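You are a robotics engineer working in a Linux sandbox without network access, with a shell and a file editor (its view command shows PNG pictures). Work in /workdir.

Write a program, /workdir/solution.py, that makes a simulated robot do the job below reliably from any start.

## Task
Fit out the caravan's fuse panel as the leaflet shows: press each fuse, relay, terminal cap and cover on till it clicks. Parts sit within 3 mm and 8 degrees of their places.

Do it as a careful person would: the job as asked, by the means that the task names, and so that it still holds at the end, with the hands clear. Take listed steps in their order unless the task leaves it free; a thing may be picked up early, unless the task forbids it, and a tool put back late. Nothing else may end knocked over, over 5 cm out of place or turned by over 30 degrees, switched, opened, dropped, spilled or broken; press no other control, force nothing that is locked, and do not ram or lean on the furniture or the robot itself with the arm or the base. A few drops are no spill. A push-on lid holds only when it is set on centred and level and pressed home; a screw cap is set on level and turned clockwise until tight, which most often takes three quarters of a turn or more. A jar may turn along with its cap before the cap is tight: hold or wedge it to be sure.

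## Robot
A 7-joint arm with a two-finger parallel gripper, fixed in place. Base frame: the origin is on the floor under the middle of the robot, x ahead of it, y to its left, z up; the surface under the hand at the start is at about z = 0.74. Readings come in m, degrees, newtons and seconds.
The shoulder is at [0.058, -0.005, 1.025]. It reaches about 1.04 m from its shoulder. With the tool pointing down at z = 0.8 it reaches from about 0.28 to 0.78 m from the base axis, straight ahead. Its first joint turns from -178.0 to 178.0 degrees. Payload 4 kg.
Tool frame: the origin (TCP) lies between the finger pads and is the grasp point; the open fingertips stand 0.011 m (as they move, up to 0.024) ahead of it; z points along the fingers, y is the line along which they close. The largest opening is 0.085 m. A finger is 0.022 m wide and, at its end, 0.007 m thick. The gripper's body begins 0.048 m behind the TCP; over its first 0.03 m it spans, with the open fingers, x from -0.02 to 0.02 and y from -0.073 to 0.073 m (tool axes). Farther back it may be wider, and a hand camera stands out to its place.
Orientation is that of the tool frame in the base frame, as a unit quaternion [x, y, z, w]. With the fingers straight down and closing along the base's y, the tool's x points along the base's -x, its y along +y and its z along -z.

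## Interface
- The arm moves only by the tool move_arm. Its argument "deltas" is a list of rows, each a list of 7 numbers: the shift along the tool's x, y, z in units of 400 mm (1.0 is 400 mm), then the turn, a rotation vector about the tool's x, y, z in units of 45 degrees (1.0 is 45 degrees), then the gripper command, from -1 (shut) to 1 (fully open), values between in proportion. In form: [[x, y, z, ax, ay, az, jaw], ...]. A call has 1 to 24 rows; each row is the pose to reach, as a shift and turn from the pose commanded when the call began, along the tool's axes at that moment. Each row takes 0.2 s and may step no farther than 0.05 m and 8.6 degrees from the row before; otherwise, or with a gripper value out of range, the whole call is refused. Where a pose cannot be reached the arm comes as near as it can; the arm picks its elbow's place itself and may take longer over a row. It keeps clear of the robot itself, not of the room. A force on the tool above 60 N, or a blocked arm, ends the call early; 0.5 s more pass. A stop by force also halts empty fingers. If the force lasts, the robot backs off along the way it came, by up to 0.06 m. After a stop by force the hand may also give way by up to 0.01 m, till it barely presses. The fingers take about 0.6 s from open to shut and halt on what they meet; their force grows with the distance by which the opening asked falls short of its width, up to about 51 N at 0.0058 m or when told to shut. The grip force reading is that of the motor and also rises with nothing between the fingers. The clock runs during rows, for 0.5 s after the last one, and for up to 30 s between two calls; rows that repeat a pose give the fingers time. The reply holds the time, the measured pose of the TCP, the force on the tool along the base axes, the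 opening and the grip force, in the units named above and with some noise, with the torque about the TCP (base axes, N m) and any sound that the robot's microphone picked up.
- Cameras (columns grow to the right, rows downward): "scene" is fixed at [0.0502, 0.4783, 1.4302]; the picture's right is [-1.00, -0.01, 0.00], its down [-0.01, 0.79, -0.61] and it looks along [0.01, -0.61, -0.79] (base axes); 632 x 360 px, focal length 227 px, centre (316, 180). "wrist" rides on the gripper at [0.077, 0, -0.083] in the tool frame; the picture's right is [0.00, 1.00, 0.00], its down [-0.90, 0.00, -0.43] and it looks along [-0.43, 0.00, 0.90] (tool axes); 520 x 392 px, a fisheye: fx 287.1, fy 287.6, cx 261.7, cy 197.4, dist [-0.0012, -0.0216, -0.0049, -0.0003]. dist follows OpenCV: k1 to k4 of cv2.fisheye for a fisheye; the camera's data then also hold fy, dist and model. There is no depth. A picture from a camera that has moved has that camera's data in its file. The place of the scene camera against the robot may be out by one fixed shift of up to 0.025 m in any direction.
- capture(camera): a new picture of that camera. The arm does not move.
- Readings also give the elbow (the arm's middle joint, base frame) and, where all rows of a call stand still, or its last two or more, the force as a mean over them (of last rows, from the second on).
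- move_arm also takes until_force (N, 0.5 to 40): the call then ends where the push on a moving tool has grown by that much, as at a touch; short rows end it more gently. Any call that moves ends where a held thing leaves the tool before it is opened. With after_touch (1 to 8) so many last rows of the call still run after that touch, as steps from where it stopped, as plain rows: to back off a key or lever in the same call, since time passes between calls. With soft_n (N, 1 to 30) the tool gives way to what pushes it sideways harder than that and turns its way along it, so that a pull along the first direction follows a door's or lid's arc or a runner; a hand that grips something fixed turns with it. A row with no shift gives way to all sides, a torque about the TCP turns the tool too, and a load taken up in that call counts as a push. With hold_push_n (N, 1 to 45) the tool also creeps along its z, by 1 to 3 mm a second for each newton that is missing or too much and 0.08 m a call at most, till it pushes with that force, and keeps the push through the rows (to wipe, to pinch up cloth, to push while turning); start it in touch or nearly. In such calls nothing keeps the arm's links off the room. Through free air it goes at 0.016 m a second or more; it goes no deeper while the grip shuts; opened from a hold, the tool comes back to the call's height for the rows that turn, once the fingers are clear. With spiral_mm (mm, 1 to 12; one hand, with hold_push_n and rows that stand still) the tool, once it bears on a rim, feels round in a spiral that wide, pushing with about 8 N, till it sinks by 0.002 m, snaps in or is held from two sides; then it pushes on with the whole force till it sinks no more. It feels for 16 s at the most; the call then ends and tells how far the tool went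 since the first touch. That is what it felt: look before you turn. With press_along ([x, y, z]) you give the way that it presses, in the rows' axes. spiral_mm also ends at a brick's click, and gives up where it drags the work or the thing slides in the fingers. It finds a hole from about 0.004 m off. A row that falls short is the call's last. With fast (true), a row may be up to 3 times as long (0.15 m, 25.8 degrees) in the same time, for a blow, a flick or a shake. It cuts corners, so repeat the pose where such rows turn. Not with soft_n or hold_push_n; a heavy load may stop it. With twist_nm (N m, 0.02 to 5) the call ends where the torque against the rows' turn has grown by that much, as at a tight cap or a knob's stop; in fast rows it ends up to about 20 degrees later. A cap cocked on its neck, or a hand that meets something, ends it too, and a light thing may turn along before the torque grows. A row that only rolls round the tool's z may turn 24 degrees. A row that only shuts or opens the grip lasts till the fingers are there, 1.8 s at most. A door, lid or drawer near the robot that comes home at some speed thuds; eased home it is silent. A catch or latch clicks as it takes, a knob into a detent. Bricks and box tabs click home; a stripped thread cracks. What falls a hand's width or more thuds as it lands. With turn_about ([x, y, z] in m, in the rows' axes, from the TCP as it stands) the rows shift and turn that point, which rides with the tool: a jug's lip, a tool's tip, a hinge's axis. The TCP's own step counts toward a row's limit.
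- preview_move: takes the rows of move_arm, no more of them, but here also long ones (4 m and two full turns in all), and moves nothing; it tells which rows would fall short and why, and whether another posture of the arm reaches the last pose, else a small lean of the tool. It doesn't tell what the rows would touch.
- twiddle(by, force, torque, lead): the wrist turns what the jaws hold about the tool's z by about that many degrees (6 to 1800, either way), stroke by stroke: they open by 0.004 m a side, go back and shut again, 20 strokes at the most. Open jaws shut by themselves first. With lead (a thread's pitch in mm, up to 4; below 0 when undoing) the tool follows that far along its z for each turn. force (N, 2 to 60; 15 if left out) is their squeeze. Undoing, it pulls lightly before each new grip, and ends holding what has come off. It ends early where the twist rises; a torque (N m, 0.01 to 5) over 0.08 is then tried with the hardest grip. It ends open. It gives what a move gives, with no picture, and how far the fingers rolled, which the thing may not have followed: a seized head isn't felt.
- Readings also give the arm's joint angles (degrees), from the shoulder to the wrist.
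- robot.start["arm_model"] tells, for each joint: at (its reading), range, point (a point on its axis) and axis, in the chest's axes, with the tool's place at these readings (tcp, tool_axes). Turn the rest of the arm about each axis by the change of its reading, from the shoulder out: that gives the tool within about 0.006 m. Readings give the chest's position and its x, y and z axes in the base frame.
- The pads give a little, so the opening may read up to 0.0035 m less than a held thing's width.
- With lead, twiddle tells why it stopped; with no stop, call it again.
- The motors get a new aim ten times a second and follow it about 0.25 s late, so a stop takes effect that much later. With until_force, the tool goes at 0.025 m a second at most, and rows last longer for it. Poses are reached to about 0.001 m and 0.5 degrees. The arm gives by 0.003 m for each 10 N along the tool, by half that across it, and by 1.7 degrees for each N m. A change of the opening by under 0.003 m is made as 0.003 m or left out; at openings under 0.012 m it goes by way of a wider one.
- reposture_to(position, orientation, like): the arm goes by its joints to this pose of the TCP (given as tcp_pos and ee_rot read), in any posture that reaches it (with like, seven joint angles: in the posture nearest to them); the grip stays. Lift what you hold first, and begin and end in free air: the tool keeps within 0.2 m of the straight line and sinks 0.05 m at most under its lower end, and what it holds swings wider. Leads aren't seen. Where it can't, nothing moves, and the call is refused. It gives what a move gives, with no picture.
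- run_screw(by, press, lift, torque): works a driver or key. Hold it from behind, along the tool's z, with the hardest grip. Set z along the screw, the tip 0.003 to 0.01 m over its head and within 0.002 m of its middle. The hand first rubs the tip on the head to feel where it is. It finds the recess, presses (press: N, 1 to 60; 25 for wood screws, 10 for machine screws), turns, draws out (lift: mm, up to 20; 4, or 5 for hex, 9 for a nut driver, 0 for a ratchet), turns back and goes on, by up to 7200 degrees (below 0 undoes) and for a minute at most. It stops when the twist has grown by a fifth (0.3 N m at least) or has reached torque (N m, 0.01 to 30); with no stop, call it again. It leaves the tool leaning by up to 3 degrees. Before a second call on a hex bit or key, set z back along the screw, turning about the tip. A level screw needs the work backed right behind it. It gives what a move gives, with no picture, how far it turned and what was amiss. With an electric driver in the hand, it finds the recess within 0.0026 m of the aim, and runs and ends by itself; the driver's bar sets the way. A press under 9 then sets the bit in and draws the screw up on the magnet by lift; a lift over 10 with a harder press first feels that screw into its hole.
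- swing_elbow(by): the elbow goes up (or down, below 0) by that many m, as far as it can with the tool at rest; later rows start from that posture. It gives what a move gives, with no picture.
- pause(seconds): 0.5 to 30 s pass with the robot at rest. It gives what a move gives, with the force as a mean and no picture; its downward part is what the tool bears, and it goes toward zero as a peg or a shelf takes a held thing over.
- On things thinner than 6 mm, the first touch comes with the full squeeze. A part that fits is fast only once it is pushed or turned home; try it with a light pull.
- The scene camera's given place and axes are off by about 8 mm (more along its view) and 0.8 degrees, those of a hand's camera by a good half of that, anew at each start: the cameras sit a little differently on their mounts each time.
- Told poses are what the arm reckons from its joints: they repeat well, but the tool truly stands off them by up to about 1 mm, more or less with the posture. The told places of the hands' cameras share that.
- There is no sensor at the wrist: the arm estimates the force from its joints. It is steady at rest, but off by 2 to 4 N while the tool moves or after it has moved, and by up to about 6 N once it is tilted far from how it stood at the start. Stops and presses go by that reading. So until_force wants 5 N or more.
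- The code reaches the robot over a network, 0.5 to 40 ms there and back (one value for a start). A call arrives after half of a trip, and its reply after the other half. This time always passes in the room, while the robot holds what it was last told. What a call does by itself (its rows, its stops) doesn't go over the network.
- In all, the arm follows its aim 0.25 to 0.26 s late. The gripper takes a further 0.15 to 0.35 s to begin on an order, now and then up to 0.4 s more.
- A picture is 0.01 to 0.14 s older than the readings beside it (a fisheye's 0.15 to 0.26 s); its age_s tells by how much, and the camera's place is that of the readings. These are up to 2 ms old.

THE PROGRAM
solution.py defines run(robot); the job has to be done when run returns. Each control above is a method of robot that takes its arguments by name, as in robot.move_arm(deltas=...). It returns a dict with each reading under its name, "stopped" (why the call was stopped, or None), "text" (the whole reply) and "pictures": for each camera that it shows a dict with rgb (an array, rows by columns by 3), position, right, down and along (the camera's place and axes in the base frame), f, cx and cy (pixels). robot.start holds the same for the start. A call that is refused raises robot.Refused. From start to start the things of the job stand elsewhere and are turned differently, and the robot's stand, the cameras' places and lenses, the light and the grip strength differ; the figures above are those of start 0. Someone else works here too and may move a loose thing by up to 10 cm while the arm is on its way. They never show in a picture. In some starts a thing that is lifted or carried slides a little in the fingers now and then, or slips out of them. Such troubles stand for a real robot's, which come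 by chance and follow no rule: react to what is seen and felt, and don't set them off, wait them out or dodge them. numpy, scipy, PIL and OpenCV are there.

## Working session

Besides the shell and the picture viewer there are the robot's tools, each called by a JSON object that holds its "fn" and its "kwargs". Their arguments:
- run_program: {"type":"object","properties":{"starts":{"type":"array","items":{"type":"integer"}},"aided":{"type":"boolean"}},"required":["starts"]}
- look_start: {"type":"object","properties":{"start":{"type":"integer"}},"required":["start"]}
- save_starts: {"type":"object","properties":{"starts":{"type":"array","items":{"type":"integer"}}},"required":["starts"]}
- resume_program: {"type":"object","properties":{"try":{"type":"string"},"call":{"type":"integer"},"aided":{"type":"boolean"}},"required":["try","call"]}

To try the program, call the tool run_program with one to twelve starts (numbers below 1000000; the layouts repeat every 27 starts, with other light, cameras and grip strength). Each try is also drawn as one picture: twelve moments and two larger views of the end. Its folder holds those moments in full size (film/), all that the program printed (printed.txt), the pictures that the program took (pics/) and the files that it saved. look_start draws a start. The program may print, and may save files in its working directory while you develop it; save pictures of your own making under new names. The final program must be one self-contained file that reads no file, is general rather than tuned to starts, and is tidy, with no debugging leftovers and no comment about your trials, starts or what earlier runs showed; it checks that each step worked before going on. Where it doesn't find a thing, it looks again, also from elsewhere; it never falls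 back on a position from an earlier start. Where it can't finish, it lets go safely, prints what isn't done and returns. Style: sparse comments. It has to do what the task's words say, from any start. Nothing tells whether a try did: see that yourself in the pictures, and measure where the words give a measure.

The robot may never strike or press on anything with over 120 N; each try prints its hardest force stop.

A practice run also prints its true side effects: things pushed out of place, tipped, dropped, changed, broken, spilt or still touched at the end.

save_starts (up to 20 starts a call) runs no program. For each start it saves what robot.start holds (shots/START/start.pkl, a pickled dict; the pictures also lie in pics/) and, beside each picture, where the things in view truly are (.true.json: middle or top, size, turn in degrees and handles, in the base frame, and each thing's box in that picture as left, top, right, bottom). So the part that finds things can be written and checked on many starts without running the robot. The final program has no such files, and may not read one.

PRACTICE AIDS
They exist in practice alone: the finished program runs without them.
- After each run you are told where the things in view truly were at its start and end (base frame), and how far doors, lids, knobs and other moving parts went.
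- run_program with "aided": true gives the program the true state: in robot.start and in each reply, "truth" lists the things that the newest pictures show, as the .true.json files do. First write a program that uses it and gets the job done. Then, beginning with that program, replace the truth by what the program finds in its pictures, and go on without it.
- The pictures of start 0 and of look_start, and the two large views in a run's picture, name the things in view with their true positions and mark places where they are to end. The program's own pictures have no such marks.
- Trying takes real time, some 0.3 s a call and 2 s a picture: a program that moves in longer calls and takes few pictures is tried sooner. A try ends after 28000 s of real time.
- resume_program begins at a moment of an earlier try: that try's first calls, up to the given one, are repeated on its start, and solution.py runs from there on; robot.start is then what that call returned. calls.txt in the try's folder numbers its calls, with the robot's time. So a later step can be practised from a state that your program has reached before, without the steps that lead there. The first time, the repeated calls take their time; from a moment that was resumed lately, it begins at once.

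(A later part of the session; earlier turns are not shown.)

```bash
cd /workdir && cat src/30_panel.py src/40_shapes.py
```

```text
# Panel axes: x along the fuse rows toward the relays, y toward the printed title, z up from the table.
PANEL_TOP, BLOCK_TOP, SOCKET_TOP, POST_TOP = 28.3, 35.5, 39.0, 47.0
FUSE_XS, ROW_YS, RELAY_YS = (-108, -82, -56, -30, -4), (30, -30), (44, 0, -44)
RELAY_X, POST_X = 52, 108
LABEL_RGB = {'red': (205, 50, 50), 'orange': (240, 125, 45), 'yellow': (240, 195, 45), 'green': (65, 150, 70),
             'blue': (55, 100, 185), 'purple': (130, 80, 170), 'black': (60, 60, 62)}
ROW_COLOURS = (('red', 'orange', 'blue', 'red', 'yellow'), ('blue', 'green', 'orange', 'yellow', 'red'))
RELAY_COLOURS, CAP_COLOURS = ('black', 'purple', 'black'), ('red', 'black')
PANEL_BODY = box(span(0, 268), span(0, 140), (0, PANEL_TOP))
PANEL_TABS = [box(span(x, 16), span(0, 18), (0, 4)) for x in (-142, 142)]
PANEL_BLOCKS = ([box(span(-56, 130), span(y, 25), (PANEL_TOP, BLOCK_TOP)) for y in ROW_YS]
                + [box(span(RELAY_X, 17), span(y, 24), (PANEL_TOP, SOCKET_TOP)) for y in RELAY_YS])
PANEL_POSTS = [box(span(POST_X, 12), span(y, 12), (PANEL_TOP, POST_TOP)) for y in ROW_YS]


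def rectangle(x, y, width, height, z):
    return np.array([[x + i * width / 2, y + j * height / 2, z] for i, j in ((-1, -1), (1, -1), (1, 1), (-1, 1))]) * MM


def circle(x, y, radius, z, n=24):
    return np.array([[x, y, z] + radius * bearing(a) for a in np.arange(n) * 360 / n]) * MM


PANEL_PRINT = ([(rectangle(x, y - 21, 22, 11, PANEL_TOP), colour)
                for y, row in zip(ROW_YS, ROW_COLOURS) for x, colour in zip(FUSE_XS, row)]
               + [(rectangle(RELAY_X + 20, y, 13, 28, PANEL_TOP), colour) for y, colour in zip(RELAY_YS, RELAY_COLOURS)]
               + [(circle(POST_X, y, 15, PANEL_TOP), colour) for y, colour in zip(ROW_YS, CAP_COLOURS)])


def outline_points(polygons, pitch=3 * MM):
    points, tangents = [], []
    for polygon in polygons:
        for a, b in zip(polygon, np.roll(polygon, -1, 0)):
            n = max(1, int(np.linalg.norm(b - a) / pitch))
            points += [a + (b - a) * (k + 1) / (n + 1) for k in range(n)]
            tangents += [unit(b - a)] * n
    return np.array(points), np.array(tangents)


PRINT_POINTS, PRINT_TANGENTS = outline_points([polygon for polygon, _ in PANEL_PRINT])


def panel_template(yaw, pitch):
    """The panel from above on a table-coloured ground, and the mask of the panel with a rim."""
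    size, fine = 2 * round(0.17 / pitch) + 1, 3
    image, mask = np.full((size * fine, size * fine, 3), (160, 115, 85), np.uint8), np.zeros((size, size), np.uint8)

    def pixels(polygon, scale):
        return np.round((((polygon @ turn(z=yaw).T)[:, :2] / pitch + size / 2) * scale - 0.5) * 16).astype(np.int32)

    cv2.fillConvexPoly(mask, pixels(rectangle(0, 0, 288, 160, 0), 1), 1, shift=4)
    cv2.fillConvexPoly(image, pixels(rectangle(0, 0, 268, 140, 0), fine), (225, 220, 215), shift=4)
    for polygon, colour in PANEL_PRINT + [(corners(b)[[0, 4, 6, 2]], 'black') for b in PANEL_BLOCKS]:
        cv2.fillConvexPoly(image, pixels(polygon, fine), LABEL_RGB[colour], shift=4)
    return cv2.resize(image, (size, size), interpolation=cv2.INTER_AREA).astype(np.float32), mask.astype(np.float32)


def match_template(view, middle, half, pitch, yaws, template, least_seen=0.45):
    """Best correlation of a level template with the picture, over places and yaws: score, place and yaw."""
    points = grid(middle, half, pitch)
    pixels = view.project(points)
    seen = (sample(view.clear, pixels) > 0.99).astype(np.float32)
    blur = max(0.4, 0.4 * pitch * view.focal[0] / np.linalg.norm(view.eye - middle))
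    image = sample(cv2.GaussianBlur(view.rgb, (0, 0), blur), pixels).min(-1) * seen
    best = -1.0, None, None

    def slide(a, b):
        return cv2.matchTemplate(a, b, cv2.TM_CCORR)

    for yaw in yaws:
        pattern, mask = template(yaw, pitch)
        pattern = pattern.min(-1) * mask
        n = np.maximum(slide(seen, mask), 1)
        sum_image, sum_pattern = slide(image, mask), slide(seen, pattern)
        spread = (np.maximum(slide(image * image, mask) - sum_image ** 2 / n, 50 * n)
                  * np.maximum(slide(seen, pattern * pattern) - sum_pattern ** 2 / n, 50 * n))
        share = n / mask.sum()
        score = (slide(image, pattern) - sum_image * sum_pattern / n) / np.sqrt(spread)
        score *= (share > least_seen) * (0.8 + 0.2 * share)
        row, column = np.unravel_index(score.argmax(), score.shape)
        if score[row, column] > best[0]:
            best = score[row, column], points[row + len(mask) // 2, column + len(mask) // 2], yaw
    return best


def spot_panel(view, table, near=None):
    """The panel's pose as one picture shows it, or None."""
    z = table + PANEL_TOP * MM
    if near is None:
        middle = view.on_level(view.centre, z)
        score, place, yaw = match_template(view, middle, 0.65, 5 * MM, np.arange(0, 360, 6), panel_template)
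        if score < 0.4:
            return None
    else:
        place, yaw = np.array([*near[:2, 3], z]), heading(near[:3, 0])
    score, place, yaw = match_template(view, place, 0.2, 1.5 * MM, yaw + np.arange(-4, 4.1), panel_template, 0.3)
    return frame([*place[:2], table], turn(z=yaw)) if score > 0.5 else None


def print_edges(view, panel, reach):
    """Model points on the outlines of the panel's labels, with the picture's edges that belong to them."""
    eye = apply(inverse(panel), view.eye)
    points = apply(panel, PRINT_POINTS)
    good = view.shows(points) & (angle_between(view.eye - points, UP) < 68)
    for b in PANEL_BLOCKS + PANEL_POSTS:
        good &= ~box_blocks(b, PRINT_POINTS, eye, -0.9 * MM)
    tangents = PRINT_TANGENTS[good] @ panel[:3, :3].T
    pixels, normals, contrast = find_edges(view, points[good], tangents, reach, np.cross(UP, tangents))
    return PRINT_POINTS[good][contrast > 25], pixels[contrast > 25], normals[contrast > 25]


def refine_panel(view, panel, reaches=(4, 2, 1.5), slack=(2, 2, 2, 0.1, 0.1, 0.3)):
    """The label edges that one picture shows once the panel's pose is fitted to it; None if too few fit."""
    start, step = panel, np.zeros(6)
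    for reach in reaches:
        edges = points, pixels, normals = print_edges(view, panel, reach)
        if len(points) < 40:
            return None

        def errors(step):
            return np.sum((view.project(apply(nudged(start, step), points)) - pixels) * normals, 1)

        step = least_squares(lambda s: np.r_[soften(errors(s), reach / 4), 0.5 * s / slack], step).x
        panel = nudged(start, step)
    return edges if np.mean(np.abs(errors(step)) < 0.8) > 0.7 else None


def calibrate(views, edges, panel, mount):
    """Fits the camera's seat on its mount and the panel's place to the label edges of several pictures."""
    def unpack(x):
        return x[:6], nudged(panel, [*x[6:8], 0, 0, 0, x[8]]), x[9], x[10:].reshape(-1, 6)

    def residuals(x):
        seat, pose, spread, sway = unpack(x)
        errors = [np.sum((view.project(apply(nudged(pose, off), points), nudged(view.told, seat)) - pixels) * normals, 1)
                  for view, (points, pixels, normals), off in zip(views, edges, sway)]
        return np.r_[soften(np.concatenate(errors) - spread, 0.5) / 0.6,
                     (sway / [0.4, 0.4, 0.4, 0.04, 0.04, 0.04]).ravel(), seat / [6, 6, 6, 0.6, 0.6, 0.6]]

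    fit = least_squares(residuals, np.r_[mount, np.zeros(4 + 6 * len(views))])
    log('    calibrated', np.round(fit.x[:10], 2), np.round(fit.x[10:].reshape(-1, 6)[:, :3], 1).tolist(), np.median(np.abs(fit.fun)))  # DBG
    return unpack(fit.x)[:2]
class Solid:
    """Convex pieces of one paint, kept as edges with the two faces that meet there."""

    def __init__(self, pieces):
        self.clouds, points, ends, planes = [], [], [], []
        for piece in pieces:
            hull, first = ConvexHull(piece), len(points)
            for face, (triangle, neighbours) in enumerate(zip(hull.simplices, hull.neighbors)):
                for k, other in enumerate(neighbours):
                    normal, other_normal = hull.equations[[face, other], :3]
                    if other > face and normal @ other_normal < 0.9999:
                        a, b = piece[np.delete(triangle, k)]
                        a, b = (a, b) if np.cross(normal, other_normal) @ (b - a) < 0 else (b, a)
                        n = int(np.ceil(np.linalg.norm(b - a) / 0.036))
                        ends += [(len(points) + i, len(points) + i + 1) for i in range(n)]
                        planes += [hull.equations[[face, other]]] * n
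                        points += list(np.linspace(a, b, n + 1))
            self.clouds.append(np.unique(np.round(points[first:], 7), axis=0))
        self.points, index = np.unique(np.round(points, 7), axis=0, return_inverse=True)
        self.ends, self.planes = index.ravel()[ends], np.array(planes)

    def outline(self, view, poses):
        """The silhouettes' edges in pixels, for many poses at once: whose they are, their starts and their steps."""
        eyes = np.einsum('hji,hj->hi', poses[:, :3, :3], view.eye - poses[:, :3, 3])
        facing = np.tensordot(eyes, self.planes[..., :3], (1, 2)) + self.planes[..., 3] > 0
        owner, edge = np.nonzero(facing[..., 0] != facing[..., 1])
        pixels = view.project(self.points @ poses[:, :3, :3].transpose(0, 2, 1) + poses[:, None, :3, 3])
        forward = facing[owner, edge, 0].astype(int)
        start = pixels[owner, self.ends[edge, 1 - forward]]
        return owner, start, pixels[owner, self.ends[edge, forward]] - start

    def area(self, view, pose):
        _, start, step = self.outline(view, pose[None])
        return np.sum(start[:, 0] * step[:, 1] - start[:, 1] * step[:, 0]) / 2


class Shape:
    """A kind of thing. A part's origin is where it meets its seat, z is up when fitted, and it is gripped along y."""

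    def __init__(self, name, body, blades=(), ups=((0, 0, 1),), lid=(), spin=180):
        self.name = name
        self.body, self.blades, self.lid = (Solid(pieces) if pieces else None for pieces in (body, blades, lid))
        self.clouds = self.body.clouds + (self.blades.clouds if blades else [])
        self.points = np.concatenate(self.clouds)
        self.core, self.bounds = extent(self.body.points), extent(self.points)
        self.middle = self.core.mean(0)
        self.radius = np.linalg.norm(self.points - self.middle, axis=1).max()
        self.ups, self.round = unit(ups), spin < 180
        self.spins = [frame(R=turn(z=angle)) for angle in range(0, 360, spin)]  # the turns that leave it as it is
        self.pitch = 12 * MM if self.radius > 0.2 else min(self.radius / 7, 4 * MM)
        self.skin = np.concatenate([hull_skin(cloud, self.pitch) for cloud in self.clouds])

    def resting(self, up, yaw, spot):
        """The pose in which the thing rests on a level spot with its axis `up` upward."""
        R = turn(z=yaw) @ Rotation.align_vectors([UP], [up])[0].as_matrix()
        place = spot - R @ self.middle
        return frame([*place[:2], spot[2] - (self.points @ up).min()], R)

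    def showing(self, poses):
        """The solids that show the paint for sure, with weights. Of a clear hood these are its level walls."""
        level = unit(poses[:, 2, :3]) ** 2
        return [(self.lid, level[:, 2]), (self.body, level[:, 1])] if self.lid else [(self.body, np.ones(len(poses)))]


def block(x, y, z):
    return corners(box(x, y, z))


FUSE = Shape('fuse', [np.r_[block(span(0, 5), span(0, 18.4), (0, 12)), block(span(0, 6), span(0, 19.1), (10, 12))]],
             [block(span(0, 0.7), span(y, 5.2), (-6.5, 0)) for y in (-4.65, 4.65)],
             ups=[(1, 0, 0.05), (0, 1, 0), (0, 0, -1)])
RELAY = Shape('relay', [block(span(0, 16), span(0, 23), (0, 25))],
              [block(span(x, 0.8), span(y, 6.3), (-10, 0)) for x in (-4, 4) for y in (-5, 5)],
              ups=[(1, 0, 0), (0, 1, 0), (0, 0, -1), (0, 0, 1)])
CAP = Shape('terminal cap', [np.r_[circle(0, 0, 9.6, 0, 12), circle(0, 0, 9.6, 18, 12), circle(0, 0, 7.8, 21, 12)]],
            ups=[(0, 0, 1), (1, 0, 0), (0, 0, -1)], spin=20)
COVER = Shape('fuse cover', [block(span(0, 136), span(0, 31), (0, 25))], ups=[(0, 0, 1), (1, 0, 0), (0, 1, 0), (0, 0, -1)],
              lid=[block(span(0, 136), span(0, 31), (23, 25))])
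FUSE_HOLDER = Shape('fuse holder', [block(span(0, 160), span(0, 40), (0, 12))])
RELAY_HOLDER = Shape('relay holder', [block(span(0, 132), span(0, 40), (0, 8))])
LEAFLET = Shape('leaflet', [np.r_[block(span(0, 420), (-96, 96), (0, 2)), block(span(0, 420), (44, 50), (263, 265))]])

NODES, WEIGHTS = np.polynomial.legendre.leggauss(5)


class Evidence:
    """What one picture says for and against a paint near some place, summed quickly over any silhouette."""

    def __init__(self, view, paint, unknown, around):
        self.view = view
        pixels = view.project(around)
        self.low = np.clip(pixels.min(0) - 12, 0, np.array(unknown.shape[::-1]) - 24).astype(int)
        high = np.maximum(pixels.max(0) + 12, self.low + 24).astype(int)
        window = np.s_[self.low[1]:high[1], self.low[0]:high[0]]
        own, table = view.paints[paint][window], view.paints['table'][window]
        valid = view.clear[window] * ~unknown[window]
        votes = (own - table - 0.3 * np.maximum(1 - own - table, 0)) * valid
        self.flows = {'votes': self.flow(votes), 'area': self.flow(valid)}
        if paint == 'clear':
            hints = votes * np.where(votes > 0, 0.8, 0.1)  # an upright clear wall may show or not
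            self.flows.update(hints=self.flow(hints), rest=self.flow(votes - hints))

    @staticmethod
    def flow(values):
        """A field whose outflow from any region is the sum of the values inside it."""
        size = [cv2.getOptimalDFTSize(n + 16) for n in values.shape]
        spectrum = np.fft.rfft2(values, size)
        ky, kx = 2j * np.pi * np.fft.fftfreq(size[0])[:, None], 2j * np.pi * np.fft.rfftfreq(size[1])
        potential = spectrum / (kx * kx + ky * ky + 1e-12)
        across = np.fft.irfft2(potential * kx, size) + spectrum[0, 0].real / np.prod(size) * np.arange(size[1])
        return np.dstack([across, np.fft.irfft2(potential * ky, size)]).astype(np.float32)

    def total(self, solid, poses, which='votes'):
        owner, start, step = solid.outline(self.view, poses)
        size = np.array(self.flows[which].shape[1::-1]) - 9
        start, end = np.clip(start - self.low, 0, size), np.clip(start + step - self.low, 0, size)
        step = end - start
        flow = np.tensordot(WEIGHTS / 2, sample(self.flows[which], start + step * (NODES[:, None, None] + 1) / 2), 1)
        return np.bincount(owner, flow[:, 0] * step[:, 1] - flow[:, 1] * step[:, 0], len(poses))


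def climb(score, starts, pivot, spread, rounds, tries, axes=np.eye(3)):
    """Random search that improves many poses at once. `spread` is in mm and degrees along the given axes."""
    random = np.random.default_rng(0)
    means, shapes = np.zeros((len(starts), 6)), np.tile(np.eye(6), (len(starts), 1, 1))
    pivots = starts[:, :3, :3] @ pivot + starts[:, :3, 3]

    def moved(steps):
        steps = steps * spread
        R = Rotation.from_rotvec(steps[..., 3:].reshape(-1, 3) @ axes.T, degrees=True).as_matrix()
        poses = np.repeat(starts[:, None], steps.shape[1], 1)
        poses[..., :3, :3] = R.reshape(*steps.shape[:2], 3, 3) @ poses[..., :3, :3]
        poses[..., :3, 3] = pivots[:, None] + steps[..., :3] @ axes.T * MM - poses[..., :3, :3] @ pivot
        return poses.reshape(-1, 4, 4)

    for _ in range(rounds):
        noise = random.normal(size=(len(starts), tries // 2, 6))
        steps = means[:, None] + np.concatenate([noise, -noise], 1) @ np.linalg.cholesky(shapes).transpose(0, 2, 1)
        order = np.argsort(-score(moved(steps)).reshape(len(starts), -1), axis=1)[:, :tries // 5]
        best = np.take_along_axis(steps, order[..., None], 1) - means[:, None]
        means += best.mean(1)
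        shapes = 0.3 * shapes + 0.7 * best.transpose(0, 2, 1) @ best / best.shape[1] + 1e-6 * np.eye(6)
    poses = moved(means[:, None])
    return poses, score(poses)
```

```bash
cd /workdir && cat src/50_scene.py
```

```text
SHAPES_BY_PAINT = {'white': (FUSE_HOLDER, RELAY_HOLDER), 'clear': (COVER,), 'red': (FUSE, CAP), 'orange': (FUSE,),
                   'yellow': (FUSE,), 'green': (FUSE,), 'blue': (FUSE,), 'purple': (RELAY,), 'black': (RELAY, CAP)}
PANEL_WALLS = ([box(span(x, 1), span(0, 140), (0, PANEL_TOP)) for x in (-134, 134)]
               + [box(span(0, 268), span(y, 1), (0, PANEL_TOP)) for y in (-70, 70)])


class Thing:
    def __init__(self, shape, paint, pose, score=0.0, quality=1.0, detail=0.0):
        self.shape, self.paint, self.pose = shape, paint, pose
        self.score, self.quality, self.detail = score, quality, detail
        self.fitted = False

    def __str__(self):
        return f'{self.paint} {self.shape.name}'

    def told(self): return f'{self} at {apply(self.pose, self.shape.bounds.mean(0)).round(4)} yaw {heading(-self.pose[:3, 2] if self.shape.blades else self.pose[:3, 0]):.1f} up {self.pose[2, :3].round(2)} q {self.quality:.2f} n {self.detail:.0f}'  # DBG
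    @property
    def middle(self):
        return apply(self.pose, self.shape.middle)

    @property
    def bottom(self):
        return apply(self.pose, self.shape.points)[:, 2].min()

    @property
    def height(self):
        return np.ptp(apply(self.pose, self.shape.points)[:, 2])

    def clouds(self, solid=None):
        return [apply(self.pose, cloud) for cloud in (solid or self.shape).clouds]

    def as_lump(self):
        """A round stand-in, which may be gripped from any side."""
        points = apply(self.pose, self.shape.points)
        (x, y), radius = cv2.minEnclosingCircle((points[:, :2] / MM).astype(np.float32))
        disc = np.r_[circle(0, 0, radius, 0, 12), circle(0, 0, radius, self.height / MM, 12)]
        return Thing(Shape('lump', [disc], spin=10), self.paint, frame([x * MM, y * MM, self.bottom]))


class Scene:
    """What is known of the table: the panel, the leaflet, the holders and the parts."""

    def __init__(self, panel, views):
        self.panel, self.table = panel, panel[2, 3]
        self.things = []
        points = grid(panel[:3, 3], 0.2, 0.005).reshape(-1, 3)
        points = points[box_distance(PANEL_BODY, apply(inverse(panel), points)) > 0.04]
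        colours = np.concatenate([sample(view.rgb, view.project(points[view.shows(points)])) for view in views])
        self.gains = TABLE_RGB / np.median(colours[colours[:, 0] > 1.2 * colours[:, 2]], axis=0)
        for view in views:
            self.paint(view)
        self.edge = self.find_table_edge(views)
        self.find_leaflet(views)

    def paint(self, view):
        view.paints = paint_maps(view.rgb * self.gains)

    def find_table_edge(self, views):
        points = grid(self.panel[:3, 3], 0.9, 0.01)
        shown = [view.shows(points) for view in views]
        wood = sum(seen * sample(view.paints['table'], view.project(points)) for view, seen in zip(views, shown))
        wood = cv2.morphologyEx((wood > 0.6 * sum(shown) + 0.1).astype(np.uint8), cv2.MORPH_OPEN, np.ones((5, 5)))
        labels = cv2.connectedComponents(wood)[1]
        return cv2.convexHull(points[labels == np.bincount(labels[wood > 0]).argmax()][:, :2].astype(np.float32))

    def inside(self, point):
        """How far a place lies inside the table's edge."""
        return cv2.pointPolygonTest(self.edge, (float(point[0]), float(point[1])), True)

    def over_panel(self, point):
        return box_distance(PANEL_BODY, apply(inverse(self.panel), [*point[:2], self.table + MM])) < 0

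    def find_leaflet(self, views):
        starts = np.array([self.panel @ frame([x, y, 0], turn(z=yaw))
                           for x in (-0.25, 0, 0.25) for y in (0.28, 0.4) for yaw in (-15, 15)])
        room = apply(self.panel, box_skin(box((-500, 500), (150, 550), (0, 270)), 0.05))
        views = sorted(views, key=lambda view: -view.shows(room).sum())[:4]
        evidence = [Evidence(view, 'white', self.unknown(view, 'white'), room) for view in views]

        def score(poses):
            return sum(each.total(LEAFLET.body, poses) for each in evidence)

        poses, scores = climb(score, starts, LEAFLET.middle, np.array([50, 30, 0, 0, 0, 8]), 4, 20)
        poses, scores = climb(score, poses[[scores.argmax()]], LEAFLET.middle, np.array([15, 15, 0, 0, 0, 3]), 10, 40)
        if scores[0] > 0:
            self.things.append(Thing(LEAFLET, 'white', poses[0]))

    def unknown(self, view, paint, but=None, on_panel=False):
        """The pixels that say nothing about a thing of this paint, since something known may account for them."""
        if paint in ('white', 'clear', 'metal') or not on_panel:
            boxes = [PANEL_BODY] + PANEL_TABS + PANEL_BLOCKS + PANEL_POSTS
        else:
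            boxes = PANEL_POSTS + (PANEL_WALLS + PANEL_TABS + PANEL_BLOCKS) * (paint == 'black')
        clouds = [box_skin(b, 0.03) for b in boxes] + [shape for shape, colour in PANEL_PRINT if colour == paint]
        clouds = [apply(self.panel, cloud) for cloud in clouds]
        for thing in self.things:
            if thing is not but:
                grey = {thing.paint, paint} <= {'white', 'clear', 'metal', 'black'}
                if thing.paint == paint or thing.shape is LEAFLET or grey:
                    clouds += thing.clouds()
                elif paint == 'metal' and thing.shape.blades:
                    clouds += thing.clouds(thing.shape.blades)
        return view.covered(clouds, 2)

    def supports(self, view, pixel, height):
        """The spots on the table, the panel or a holder on which a thing seen at this pixel could lie."""
        tops = [(self.panel, b) for b in [PANEL_BODY] + PANEL_BLOCKS]
        tops += [(thing.pose, thing.shape.core) for thing in self.things if thing.paint == 'white' and thing.shape is not LEAFLET]
        spots = []
        for pose, b in [(None, np.zeros((2, 3)))] + tops:
            spot = view.on_level(pixel, self.table + b[1, 2] + height) - height * UP
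            if pose is None:
                if self.inside(spot) > 0.02 and not self.over_panel(spot):
                    spots.append(spot)
            elif box_distance(b, apply(inverse(pose), spot)) < 0.002:
                spots.append(spot)
        return spots

    def witnesses(self, views, shape, place):
        """The few pictures that show a place best."""
        probes = place + 0.5 * shape.radius * np.array([bearing(a) for a in range(0, 360, 45)] + [np.zeros(3)])
        worth = [view.shows(probes).mean() * max(unit(view.eye - place)[2] - 0.4, 0) / np.sum((view.eye - place) ** 2)
                 for view in views]
        return [views[i] for i in np.argsort(worth)[::-1][:3] if worth[i] > 0.1 * max(worth)]

    def judge(self, shape, paint, views, place, but=None):
        """Two functions of poses: the pictures' score for a thing there, and the Thing that one pose amounts to."""
        around = place + block(*[span(0, 2.2 * shape.radius / MM + 12)] * 2, (-15, 25))
        body = [Evidence(view, paint, self.unknown(view, paint, but, self.over_panel(place)), around) for view in views]
        blades = [Evidence(view, 'metal', self.unknown(view, 'metal', but), around) for view in views if shape.blades]

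        def shown(poses, which):
            return sum(weight * each.total(solid, poses, which) for solid, weight in shape.showing(poses) for each in body)

        def score(poses):
            if shape.lid:
                return shown(poses, 'rest') + sum(each.total(shape.body, poses, 'hints') for each in body)
            return shown(poses, 'votes') + 0.7 * sum(each.total(shape.blades, poses) for each in blades)

        def verdict(pose):
            both = np.array([pose, pose @ frame(-0.4 * shape.middle, 1.4 * np.eye(3))])
            rim_votes, rim = (np.diff(sum(each.total(shape.body, both, which) for each in body))[0] for which in ('votes', 'area'))
            votes, area = (shown(pose[None], which)[0] for which in ('votes', 'area'))
            whole = min(shape.body.area(view, pose) for view in views)
            quality = (votes / area - 2 * max(rim_votes, 0) / max(rim, 1)) if area > 0.35 * whole else np.nan
            return Thing(shape, paint, pose, score(pose[None])[0], quality, area)

        return score, verdict

    def fit(self, shape, paint, views, spot, but=None):
        """The pose of a thing that lies near a spot, from the pictures that show it."""
        views = self.witnesses(views, shape, spot)
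        if not views:
            return None
        score, verdict = self.judge(shape, paint, views, spot, but)
        starts = np.array([shape.resting(up, yaw, spot) for up in shape.ups
                           for yaw in range(0, 180 if up[2] ** 2 == 1 else 360, 30)])
        reach = 0.2 * shape.radius / MM + 1
        rough, scores = climb(score, starts, shape.middle, np.array([reach, reach, 0, 0, 0, 10]), 4, 20)
        usual = rough[:, 2, :3] @ shape.ups[0] > 0.9
        rough = rough[[*np.argsort(-scores + 1e9 * ~usual)[:3], *np.argsort(-scores + 1e9 * usual)[:2]]]
        poses, scores = climb(score, rough, shape.middle, np.array([reach / 3, reach / 3, 0, 0, 0, 4]), 9, 40)
        usual = poses[:, 2, :3] @ shape.ups[0] > 0.9
        thing = verdict(poses[np.argmax(scores + 0.05 * np.abs(scores) * usual)])
        if len(views) > 1 and thing.quality < 0.85 and paint != 'white':
            tilt = min(12, 0.25 / shape.radius)
            poses, scores = climb(score, rough, shape.middle, np.array([2, 2, 3, tilt, tilt, tilt]), 14, 60)
            leaning = verdict(poses[scores.argmax()])
            if leaning.score > thing.score + 0.08 * thing.detail and -0.005 < leaning.bottom - spot[2] < 0.016:
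                return leaning
        return thing

    def refit(self, thing, views):
        """The thing as new pictures show it near its known place; its quality is NaN where they can't show it."""
        score, verdict = self.judge(thing.shape, thing.paint, views, np.array([*thing.middle[:2], thing.bottom]), thing)
        spread = np.array([1.5, 1.5, 0, 0, 0, min(4, 0.07 / thing.shape.radius)])
        seen = verdict(climb(score, thing.pose[None], thing.shape.middle, spread, 9, 40)[0][0])
        if np.isnan(seen.quality):
            seen.pose = thing.pose
        return seen

    def loose(self, shape=None, paint=None):
        return [thing for thing in self.things if thing.paint != 'white' and not thing.fitted
                and shape in (None, thing.shape) and paint in (None, thing.paint)]

    def update(self, views, spot, radius):
        """Takes the things around a spot anew from the pictures."""
        for thing in list(self.things):
            if np.linalg.norm((thing.middle - spot)[:2]) < radius and not thing.fitted and thing.shape is not LEAFLET:
                if thing.paint == 'white':
                    gone = self.refit(thing, views).quality < 0.3
                elif thing.paint == 'clear':
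                    gone = not np.isnan(self.refit(thing, views).quality)  # on end or on the panel it doesn't show
                else:
                    gone = any(view.shows(thing.middle) for view in views)
                if gone:
                    self.things.remove(thing)
        self.detect(views, spot, radius + 0.025)

    def add(self, new):
        self.things = [thing for thing in self.things if thing.fitted or thing.paint != new.paint
                       or np.linalg.norm(thing.middle - new.middle) > 0.5 * new.shape.radius] + [new]

    def detect(self, views, around=np.zeros(3), radius=np.inf):
        """Adds the things that the pictures show and that aren't known yet."""
        for paint, shapes in SHAPES_BY_PAINT.items():
            least = 0.25 * min(np.prod(np.sort(np.ptp(shape.core, axis=0))[::2]) for shape in shapes)
            blobs = []
            for view in views:
                mask = (view.paints[paint] * view.clear > 0.5) & ~self.unknown(view, paint, on_panel=True)
                mask = cv2.morphologyEx(mask.astype(np.uint8), cv2.MORPH_OPEN, np.ones((3, 3)))
                _, _, stats, pixels = cv2.connectedComponentsWithStats(mask)
                for count, pixel in zip(stats[1:, 4], pixels[1:]):
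                    place = view.on_level(pixel, self.table + 0.01)
                    distance = np.linalg.norm(place - view.eye)
                    if (least < count * (distance / view.focal[0]) ** 2 < 60 * least and distance < 0.7
                            and np.linalg.norm((place - around)[:2]) < radius):
                        blobs.append((count, view, pixel))
            tried = []
            for _, view, pixel in sorted(blobs, key=lambda blob: -blob[0]):
                spots = self.supports(view, pixel, 0.5 * np.ptp(shapes[0].core, axis=0).min())
                if not spots or self.unknown(view, paint, on_panel=True)[round(pixel[1]), round(pixel[0])]:
                    continue
                if sum(np.linalg.norm(spots[0] - spot) < 0.01 for spot in tried) < 2:
                    tried.append(spots[0])
                    found = [self.fit(shape, paint, views, spot) for shape in shapes for spot in spots]
                    found = [thing for thing in found if thing and thing.quality > 0.45 and thing.detail > 80]
                    if found:
                        self.add(max(found, key=lambda thing: thing.score))
                        log('   seen', self.things[-1].told())  # DBG
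                    else: log('    rejected', paint, spots[0])  # DBG
```

```bash
cd /workdir && cat src/60_planning.py
```

```text
PANEL_SKIN = np.concatenate([box_skin(b, 4 * MM) for b in [PANEL_BODY] + PANEL_TABS + PANEL_BLOCKS + PANEL_POSTS])
TALL = 0.05
LEANS = (0, 12, -12, 24, -25, 36, 48, 57, 65)
# How far above a part's origin the fingers stay as it goes in. A fuse is too low to be seated in the grip.
FINGER_ROOM = {FUSE: -2.2 * MM, RELAY: 2.5 * MM, CAP: 7 * MM, COVER: 9 * MM}


class Seat:
    """Where a part belongs. `mouth` is how high above it the part first meets its socket."""

    def __init__(self, shape, paint, x, y, z, mouth, name):
        self.shape, self.paint, self.mouth, self.name = shape, paint, mouth * MM, name
        self.place = np.array([x, y, z]) * MM


ROWS = list(zip(ROW_YS, ('back', 'front')))
SEATS = ([Seat(FUSE, paint, x, y, BLOCK_TOP, 6.5, f'{paint} fuse in place {k + 1} of the {row} row')
          for (y, row), paints in zip(ROWS, ROW_COLOURS) for k, (x, paint) in enumerate(zip(FUSE_XS, paints))]
         + [Seat(RELAY, paint, RELAY_X, y, SOCKET_TOP, 10, f'{paint} relay in socket {k + 1}')
            for k, (y, paint) in enumerate(zip(RELAY_YS, RELAY_COLOURS))]
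         + [Seat(CAP, paint, POST_X, y, PANEL_TOP, POST_TOP - PANEL_TOP, f'{paint} terminal cap')
            for y, paint in zip(ROW_YS, CAP_COLOURS)]
         + [Seat(COVER, 'clear', FUSE_XS[2], y, PANEL_TOP, BLOCK_TOP - PANEL_TOP, f'cover of the {row} row')
            for y, row in ROWS])


def boxes_distance(boxes, points):
    d = np.abs(points[:, None] - boxes.mean(1)) - (boxes[:, 1] - boxes[:, 0]) / 2
    return (np.linalg.norm(np.maximum(d, 0), axis=-1) + np.minimum(d.max(-1), 0)).min(1)


class Hand:
    """The room that the hand takes, with the fingers anywhere between two openings, and with its load."""

    def __init__(self, opening, closing_to=None, load=None):
        fingers = finger_boxes(opening)
        if closing_to is not None:
            fingers = [extent(np.r_[a, b]) for a, b in zip(fingers, finger_boxes(closing_to))]
        self.boxes = np.array(fingers + HAND_BOXES + ([] if load is None else [extent(load)]))
        self.trunk = self.boxes[self.boxes[:, 1, 2] < -0.015]
        self.corners, self.trunk_corners = (np.concatenate([corners(b) for b in some]) for some in (self.boxes, self.trunk))
        self.reach = extent(self.corners) + [[-0.025], [0.025]]

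    def lowest(self, T):
        return apply(T, self.corners)[:, 2].min()


class Room:
    """What the hand must keep clear of, as points on the things' surfaces."""

    def __init__(self, scene, but=None, floor=0.0):
        self.table = scene.table
        things = [thing for thing in scene.things if thing is not but]
        clouds = [apply(scene.panel, PANEL_SKIN)] + [apply(thing.pose, thing.shape.skin) for thing in things]
        margins = np.repeat([0] + [0.007 * (thing.shape is LEAFLET) for thing in things], [len(cloud) for cloud in clouds])
        points = np.concatenate(clouds)
        above = points[:, 2] > max(floor, self.table) + 1.5 * MM
        self.points, self.margins = points[above], margins[above]

    def clearance(self, hand, T):
        local = apply(inverse(T), self.points)
        near = np.all((local > hand.reach[0]) & (local < hand.reach[1]), axis=1)
        over_table = apply(T, hand.trunk_corners)[:, 2].min() - self.table
        distances = boxes_distance(hand.boxes, local[near]) - self.margins[near]
        return distances.min(initial=min(3 * over_table - 5 * MM, 0.025))

    def distance(self, shape, pose):
        return box_distance(shape.bounds, apply(inverse(pose), self.points)).min()


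class Grasp:
    """A way to take a part: the tool's pose, and the part's pose in the tool once the fingers have squared it."""

    def __init__(self, shape, pose, axis, tool, feel, margin=5 * MM):
        self.shape, self.pose, self.axis, self.tool, self.feel = shape, pose, axis, tool, feel
        self.width = np.ptp(shape.bounds[:, axis])
        self.least_width = 3 * MM if shape.name == 'lump' else self.width - 2.5 * MM
        self.opening = self.width + 2 * margin
        self.close_at(tool)

    def close_at(self, tool):
        held, middle = inverse(tool) @ self.pose, self.shape.bounds.mean(0)
        across = held[:3, self.axis] * np.sign(held[1, self.axis])
        R = turn(*np.degrees(np.cross(across, [0, 1, 0]))) @ held[:3, :3]
        self.held = frame(apply(held, middle) * [1, 0, 1] - R @ middle, R)
        self.load = apply(self.held, self.shape.points)

    def turn_over(self):
        """Takes the held part to be the other way up."""
        self.held = self.held @ frame(2 * self.shape.middle, turn(x=180))


def hand_turns(part, up, for_seat):
    """Tool axes that close across a part and could then hold it with its axis `up` upward."""
    for spin, axis in itertools.product(part.shape.spins, range(part.shape.round, 3)):
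        pose = part.pose @ spin
        if np.ptp(part.shape.bounds[:, axis]) > 0.06 or abs(up[axis]) > 0.1:
            continue
        for across in (pose[:3, axis], -pose[:3, axis])[:1 if part.shape.round and axis == 1 else 2]:
            slope = round(np.degrees(np.arcsin(np.clip(across[2], -1, 1))))
            for rise, lean in itertools.product({slope} if for_seat else {slope, 0, 10, -10, 20, -20}, LEANS):
                if abs(rise) > 35 or abs(rise - slope) > 21:
                    continue
                R = turn(z=heading(across) + 90) @ turn(x=-rise) @ turn(y=-lean) @ DOWNWARD
                upward = R.T @ pose[:3, :3] @ up
                lean_after = np.degrees(np.arctan2(upward[0], -upward[2]))
                if -29 < lean_after < (29 if for_seat else 65.5):
                    cost = abs(rise - slope) / 8 + abs(rise) / 20 + (abs(lean) + abs(lean_after)) / 50 + 2.5 * (axis == 2)
                    yield R, pose, axis, cost


def grasp_options(part, up, for_seat, arm=None):
    """Grasps that would hold the part, whatever stands around: each as a cost and the arguments of a Grasp."""
    shape, options = part.shape, []
    along, heights = (a.ravel() * MM for a in np.meshgrid(np.arange(-18, 19, 1 if for_seat else 3), (0, 3, 6, 9, 12)))
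    waist = part.height / 2 - 0.016 if part.height > TALL else 0
    for R, pose, axis, cost in hand_turns(part, up, for_seat):
        low, high = shape.bounds[:, axis]
        tip, reach = fingertip(high - low), (high - low) / 2 + 0.009
        ends = np.array([[x, y, tip] for x in (-PAD_HALF_WIDTH, PAD_HALF_WIDTH) for y in (-reach, reach)]) @ R.T
        middle = apply(pose, shape.bounds.mean(0))
        if arm and arm.ease(frame(middle - (tip + 0.004) * R[:, 2] - 0.015 * bearing(heading(middle)), R)) < -8:
            continue
        places = middle - tip * R[:, 2] + along[:, None] * unit(np.cross(UP, R[:, 1]))
        places[:, 2] = part.bottom + waist + heights - ends[:, 2].min()
        places += R[:, 1] * [1, 1, 0] * ((middle - places) @ R[:, 1])[:, None]
        hold, offside = 1.0, 0.0
        for end in (low, high):
            face = (apply(pose, shape.skin[np.abs(shape.skin[:, axis] - end) < 0.6 * shape.pitch]) - places[:, None]) @ R
            inside = (np.abs(face[..., 0]) < PAD_HALF_WIDTH) & (face[..., 2] < tip) & (face[..., 2] > tip - 0.036)
            hold = np.minimum(hold, inside.sum(1) / min(face.shape[1], 280 * MM ** 2 / shape.pitch ** 2))
            offside += np.abs(face[..., 0].mean(1)) / 2
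        good = hold > (0.3 if for_seat else 0.45)
        if for_seat:
            good &= ((places[:, None] + ends - pose[:3, 3]) @ pose[:3, 2]).min(1) >= FINGER_ROOM[shape]
        costs = cost + 6 * (1 - hold) + offside / (8 * MM) + np.abs(heights - 3 * MM) / (30 * MM)
        options += [(costs[i], (shape, pose, axis, frame(places[i], R), waist + heights[i] == 0)) for i in np.nonzero(good)[0]]
    return sorted(options, key=lambda option: option[0])


class Planner:
    def __init__(self, arm, scene):
        self.arm, self.scene = arm, scene
        self.failed = []

    def grasps(self, part, up, but, for_seat=False):
        """The grasps that the arm can make on a part where it lies, the best first."""
        room, options, hands = Room(self.scene, but, part.bottom), grasp_options(part, up, for_seat, self.arm), {}
        queue = sorted((cost + extra, k, margin, False) for k, (cost, _) in enumerate(options)
                       for margin, extra in ((5 * MM, 0), (2.5 * MM, 1.2)))
        while queue:
            cost, k, margin, checked = heapq.heappop(queue)
            grasp = Grasp(*options[k][1], margin)
            if checked:
                grasp.cost = cost  # DBG
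                yield grasp
                continue
            ease = min(self.arm.ease(grasp.tool), self.arm.ease(shifted(grasp.tool, 0.05 * UP)))
            if ease < 0 or (for_seat and not self.handy(grasp.tool)):
                continue
            if grasp.opening not in hands:
                hands[grasp.opening] = Hand(grasp.opening, grasp.width)
            hand = hands[grasp.opening]
            clearance = room.clearance(hand, grasp.tool)
            if clearance > 0.8 * MM and boxes_distance(hand.trunk, apply(grasp.held, part.shape.skin)).min() > 3 * MM:
                repeats = sum(np.linalg.norm(T[:3, 3] - grasp.tool[:3, 3]) < 0.012
                              and np.sum(T[:3, :3] * grasp.tool[:3, :3]) > 2.9 for T in self.failed)
                cost += 0.7 * max(6 - clearance / MM, 0) + max(15 - ease, 0) / 10 + 2 * repeats
                heapq.heappush(queue, (cost + abs(self.arm.roll(grasp.tool) + 60) / 200, k, margin, True))

    def handy(self, tool):
        """Whether a part taken so can be turned upright without a wide swing of the arm."""
        distance = np.linalg.norm((tool[:3, 3] - self.arm.shoulder)[:2])
        return angle_between(tool[:3, 2], -UP) < 40 or (68 < abs(self.arm.roll(tool)) < 130 and 0.27 < distance < 0.58)

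    def seated_tool(self, grasp, seat):
        """The tool's pose with the held part on its seat, or None if the hand has no room there."""
        room, hand, found = Room(self.scene), Hand(grasp.width + 8 * MM), []
        for spin in seat.shape.spins:
            tool = self.scene.panel @ frame(seat.place) @ spin @ inverse(grasp.held)
            ease = self.arm.ease(tool)
            clearance = room.clearance(hand, shifted(tool, 6 * MM * UP)) if ease > 0 else 0
            if clearance > 1.5 * MM:
                twist = wrap(swing_and_twist(tool[:3, :3])[1] - heading(self.scene.panel[:3, 0]))
                found.append((max(3 - clearance / MM, 0) + max(10 - ease, 0) / 10 + abs(twist) / 180, tool))
        return min(found, key=lambda each: each[0])[1] if found else None

    def direct_grasp(self, part, seat):
        """A grasp with which the part goes straight to its seat, or None."""
        squarely = max(np.max(part.shape.ups @ (part.pose @ spin)[2, :3]) for spin in part.shape.spins) > 0.995
        if not squarely or abs(part.bottom - self.scene.table) > 1.5 * MM or part.height > TALL:
            return None
        for grasp in itertools.islice(self.grasps(part, UP, part, True), 8):
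            if self.seated_tool(grasp, seat) is not None:
                return grasp

    def placings(self, model, tool, hand, seat, but):
        """Shifts and turns that bring a model part to a free place, where the hand has room in the given pose."""
        room, base = Room(self.scene, but), self.arm.shoulder * [1, 1, 0]
        goal = apply(self.scene.panel, seat.place)
        spots = [(base + r * bearing(azimuth), azimuth) for r in np.arange(0.31, 0.55, 0.025)
                 for azimuth in heading(goal - base) + np.arange(-70, 71, 5)]
        places = [(np.linalg.norm((spot - goal)[:2]) + 0.01 * k, spot, azimuth + roll) for spot, azimuth in spots
                  for k, roll in enumerate((-90, -103, -78, -116, 0)) if self.scene.inside(spot) > 0.08]
        places += [(cost + 0.1, spot, twist + 180) for cost, spot, twist in places]
        for _, spot, twist in sorted(places, key=lambda place: place[0]):
            placing = frame(spot, turn(z=twist - swing_and_twist(tool[:3, :3])[1]))
            if (room.distance(model.shape, placing @ model.pose) > 0.03 and self.handy(placing @ tool)
                    and self.arm.ease(placing @ tool) > 8 and room.clearance(hand, placing @ tool) > 9 * MM):
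                yield placing

    def next_grasp(self, model, seat):
        """The grasp that is to follow on a stage: one for the seat, or for a tall part one that lays it down."""
        options = [Grasp(*arguments) for _, arguments in grasp_options(model, UP, model.height < TALL)[:40]]
        if model.height > TALL:
            return min(options, key=lambda grasp: grasp.tool[2, 2], default=None)
        return next((grasp for grasp in options if self.seated_tool(grasp, seat) is not None), None)

    def staging(self, grasps, shape, up, seat, but=None, ready=True):
        """The first of the grasps that can set the part down with its axis `up` upward, with the part's and the
        tool's pose there. If `ready`, the part can then be taken in the way that its seat needs."""
        model = Thing(shape, seat.paint, shape.resting(up, 0, self.scene.table * UP))
        room = Room(self.scene, but)
        if ready:
            second = self.next_grasp(model, seat)
            if second is None:
                return None
            placings = self.placings(model, second.tool, Hand(second.opening, second.width), seat, but)
        for grasp in grasps:
            hand, tool = Hand(grasp.opening, grasp.width), model.pose @ inverse(grasp.held)
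            short = self.scene.table - hand.lowest(tool)
            if short > 4 * MM:
                continue
            tool = shifted(tool, max(short, 0) * UP)
            placings, again = itertools.tee(placings if ready else self.placings(model, tool, hand, seat, but))
            for placing in itertools.islice(again, 100):
                if self.arm.ease(placing @ tool) > 5 and room.clearance(hand, placing @ tool) > 6 * MM:
                    return grasp, placing @ model.pose, placing @ tool
        return None

    def plan(self, part, seat):
        """A grasp, with the part's and the tool's pose on a stage if it has to be taken anew; None if there is none."""
        grasp = self.direct_grasp(part, seat)
        if grasp:
            return grasp, None, None
        ways = [(part, up, ready) for ready in (True, False) for up in part.shape.ups]
        if part.shape.blades:
            ways.insert(len(part.shape.ups), (part.as_lump(), UP, False))
        for model, up, ready in ways:
            found = self.staging(itertools.islice(self.grasps(model, up, part), 12), model.shape, up, seat, part, ready)
            if found:
                return found
        return None

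    def viewpoints(self, spot, least_height):
        """Two poses from which the camera looks down on a spot."""
        room, hand, azimuth = Room(self.scene), Hand(FULL_OPENING), heading(spot - self.arm.shoulder)
        for height, roll, lean in itertools.product(least_height + np.arange(5) * 0.03, (0, -80, 80), (20, 10, 0, -12, 32, 45)):
            R = hand_axes(azimuth + roll, lean, azimuth)
            eye = spot - height * unit(R @ CAMERA_AXIS - 2 * UP)
            poses = [frame(eye + side * bearing(azimuth + 90) - R @ CAMERA_PLACE, R) for side in (-0.035, 0.035)]
            if all(self.arm.ease(T) > 3 and room.clearance(hand, T) > 0.015 and hand.lowest(T) > self.scene.table + 0.035
                   for T in poses):
                return sorted(poses, key=lambda T: np.linalg.norm(T[:3, 3] - self.arm.pose[:3, 3]))
        raise Trouble('a place cannot be looked at from close by')

    def route(self, target, opening, load=None):
        """A way to a pose over whatever stands between: the raised start, the points passed, the raised target.
        A load is carried low and round the panel."""
        start, room, hand = self.arm.aim, Room(self.scene), Hand(opening, self.arm.opening, load)
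        ring = apply(self.scene.panel, rectangle(0, 0, 380, 250, 0))
        inward = [T[:3, 3] - 0.08 * bearing(heading(T[:3, 3] - self.arm.shoulder)) for T in (start, target)]
        detours = ([[]] + [[point] for point in (*ring, *inward)]
                   + [[ring[k], ring[(k + way) % 4]] for k in range(4) for way in (1, -1)])
        options = []
        for via in detours:
            line = np.array([start[:3, 3], *via, target[:3, 3]]) * [1, 1, 0]
            middles = np.linspace(line[:-1], line[1:], 40)
            over = box_distance(PANEL_BODY, apply(inverse(self.scene.panel), middles) * [1, 1, 0]) < 0.025
            length = np.linalg.norm(np.diff(line, axis=0), axis=1) @ (1 + 3 * (load is not None) * over.mean(0))
            options += [(length + 2 * lift, via, lift) for lift in (0.03, 0.045, 0.062, 0.08, 0.11, 0.16, 0.22)]
        for margin, least_ease in ((0.011, -3), (0.004, min(-15, self.arm.ease(start) - 1))):
            for _, via, lift in sorted(options, key=lambda option: option[0]):
                rises = [max(self.scene.table + lift - hand.lowest(T), 0) for T in (start, target)]
                levels = np.linspace(start[2, 3] + rises[0], target[2, 3] + rises[1], len(via) + 2)[1:-1]
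                via = [[*point[:2], z] for point, z in zip(via, levels)]
                A, B = self.arm.above(start, rises[0]), self.arm.above(target, rises[1])
                if all(self.arm.ease(T) > least_ease and room.clearance(hand, T) > margin
                       and hand.lowest(T) > self.scene.table + margin for T in [A] + self.arm.between(A, B, 0.02, via)):
                    return A, via, B
        raise Trouble('there is no free way')
```

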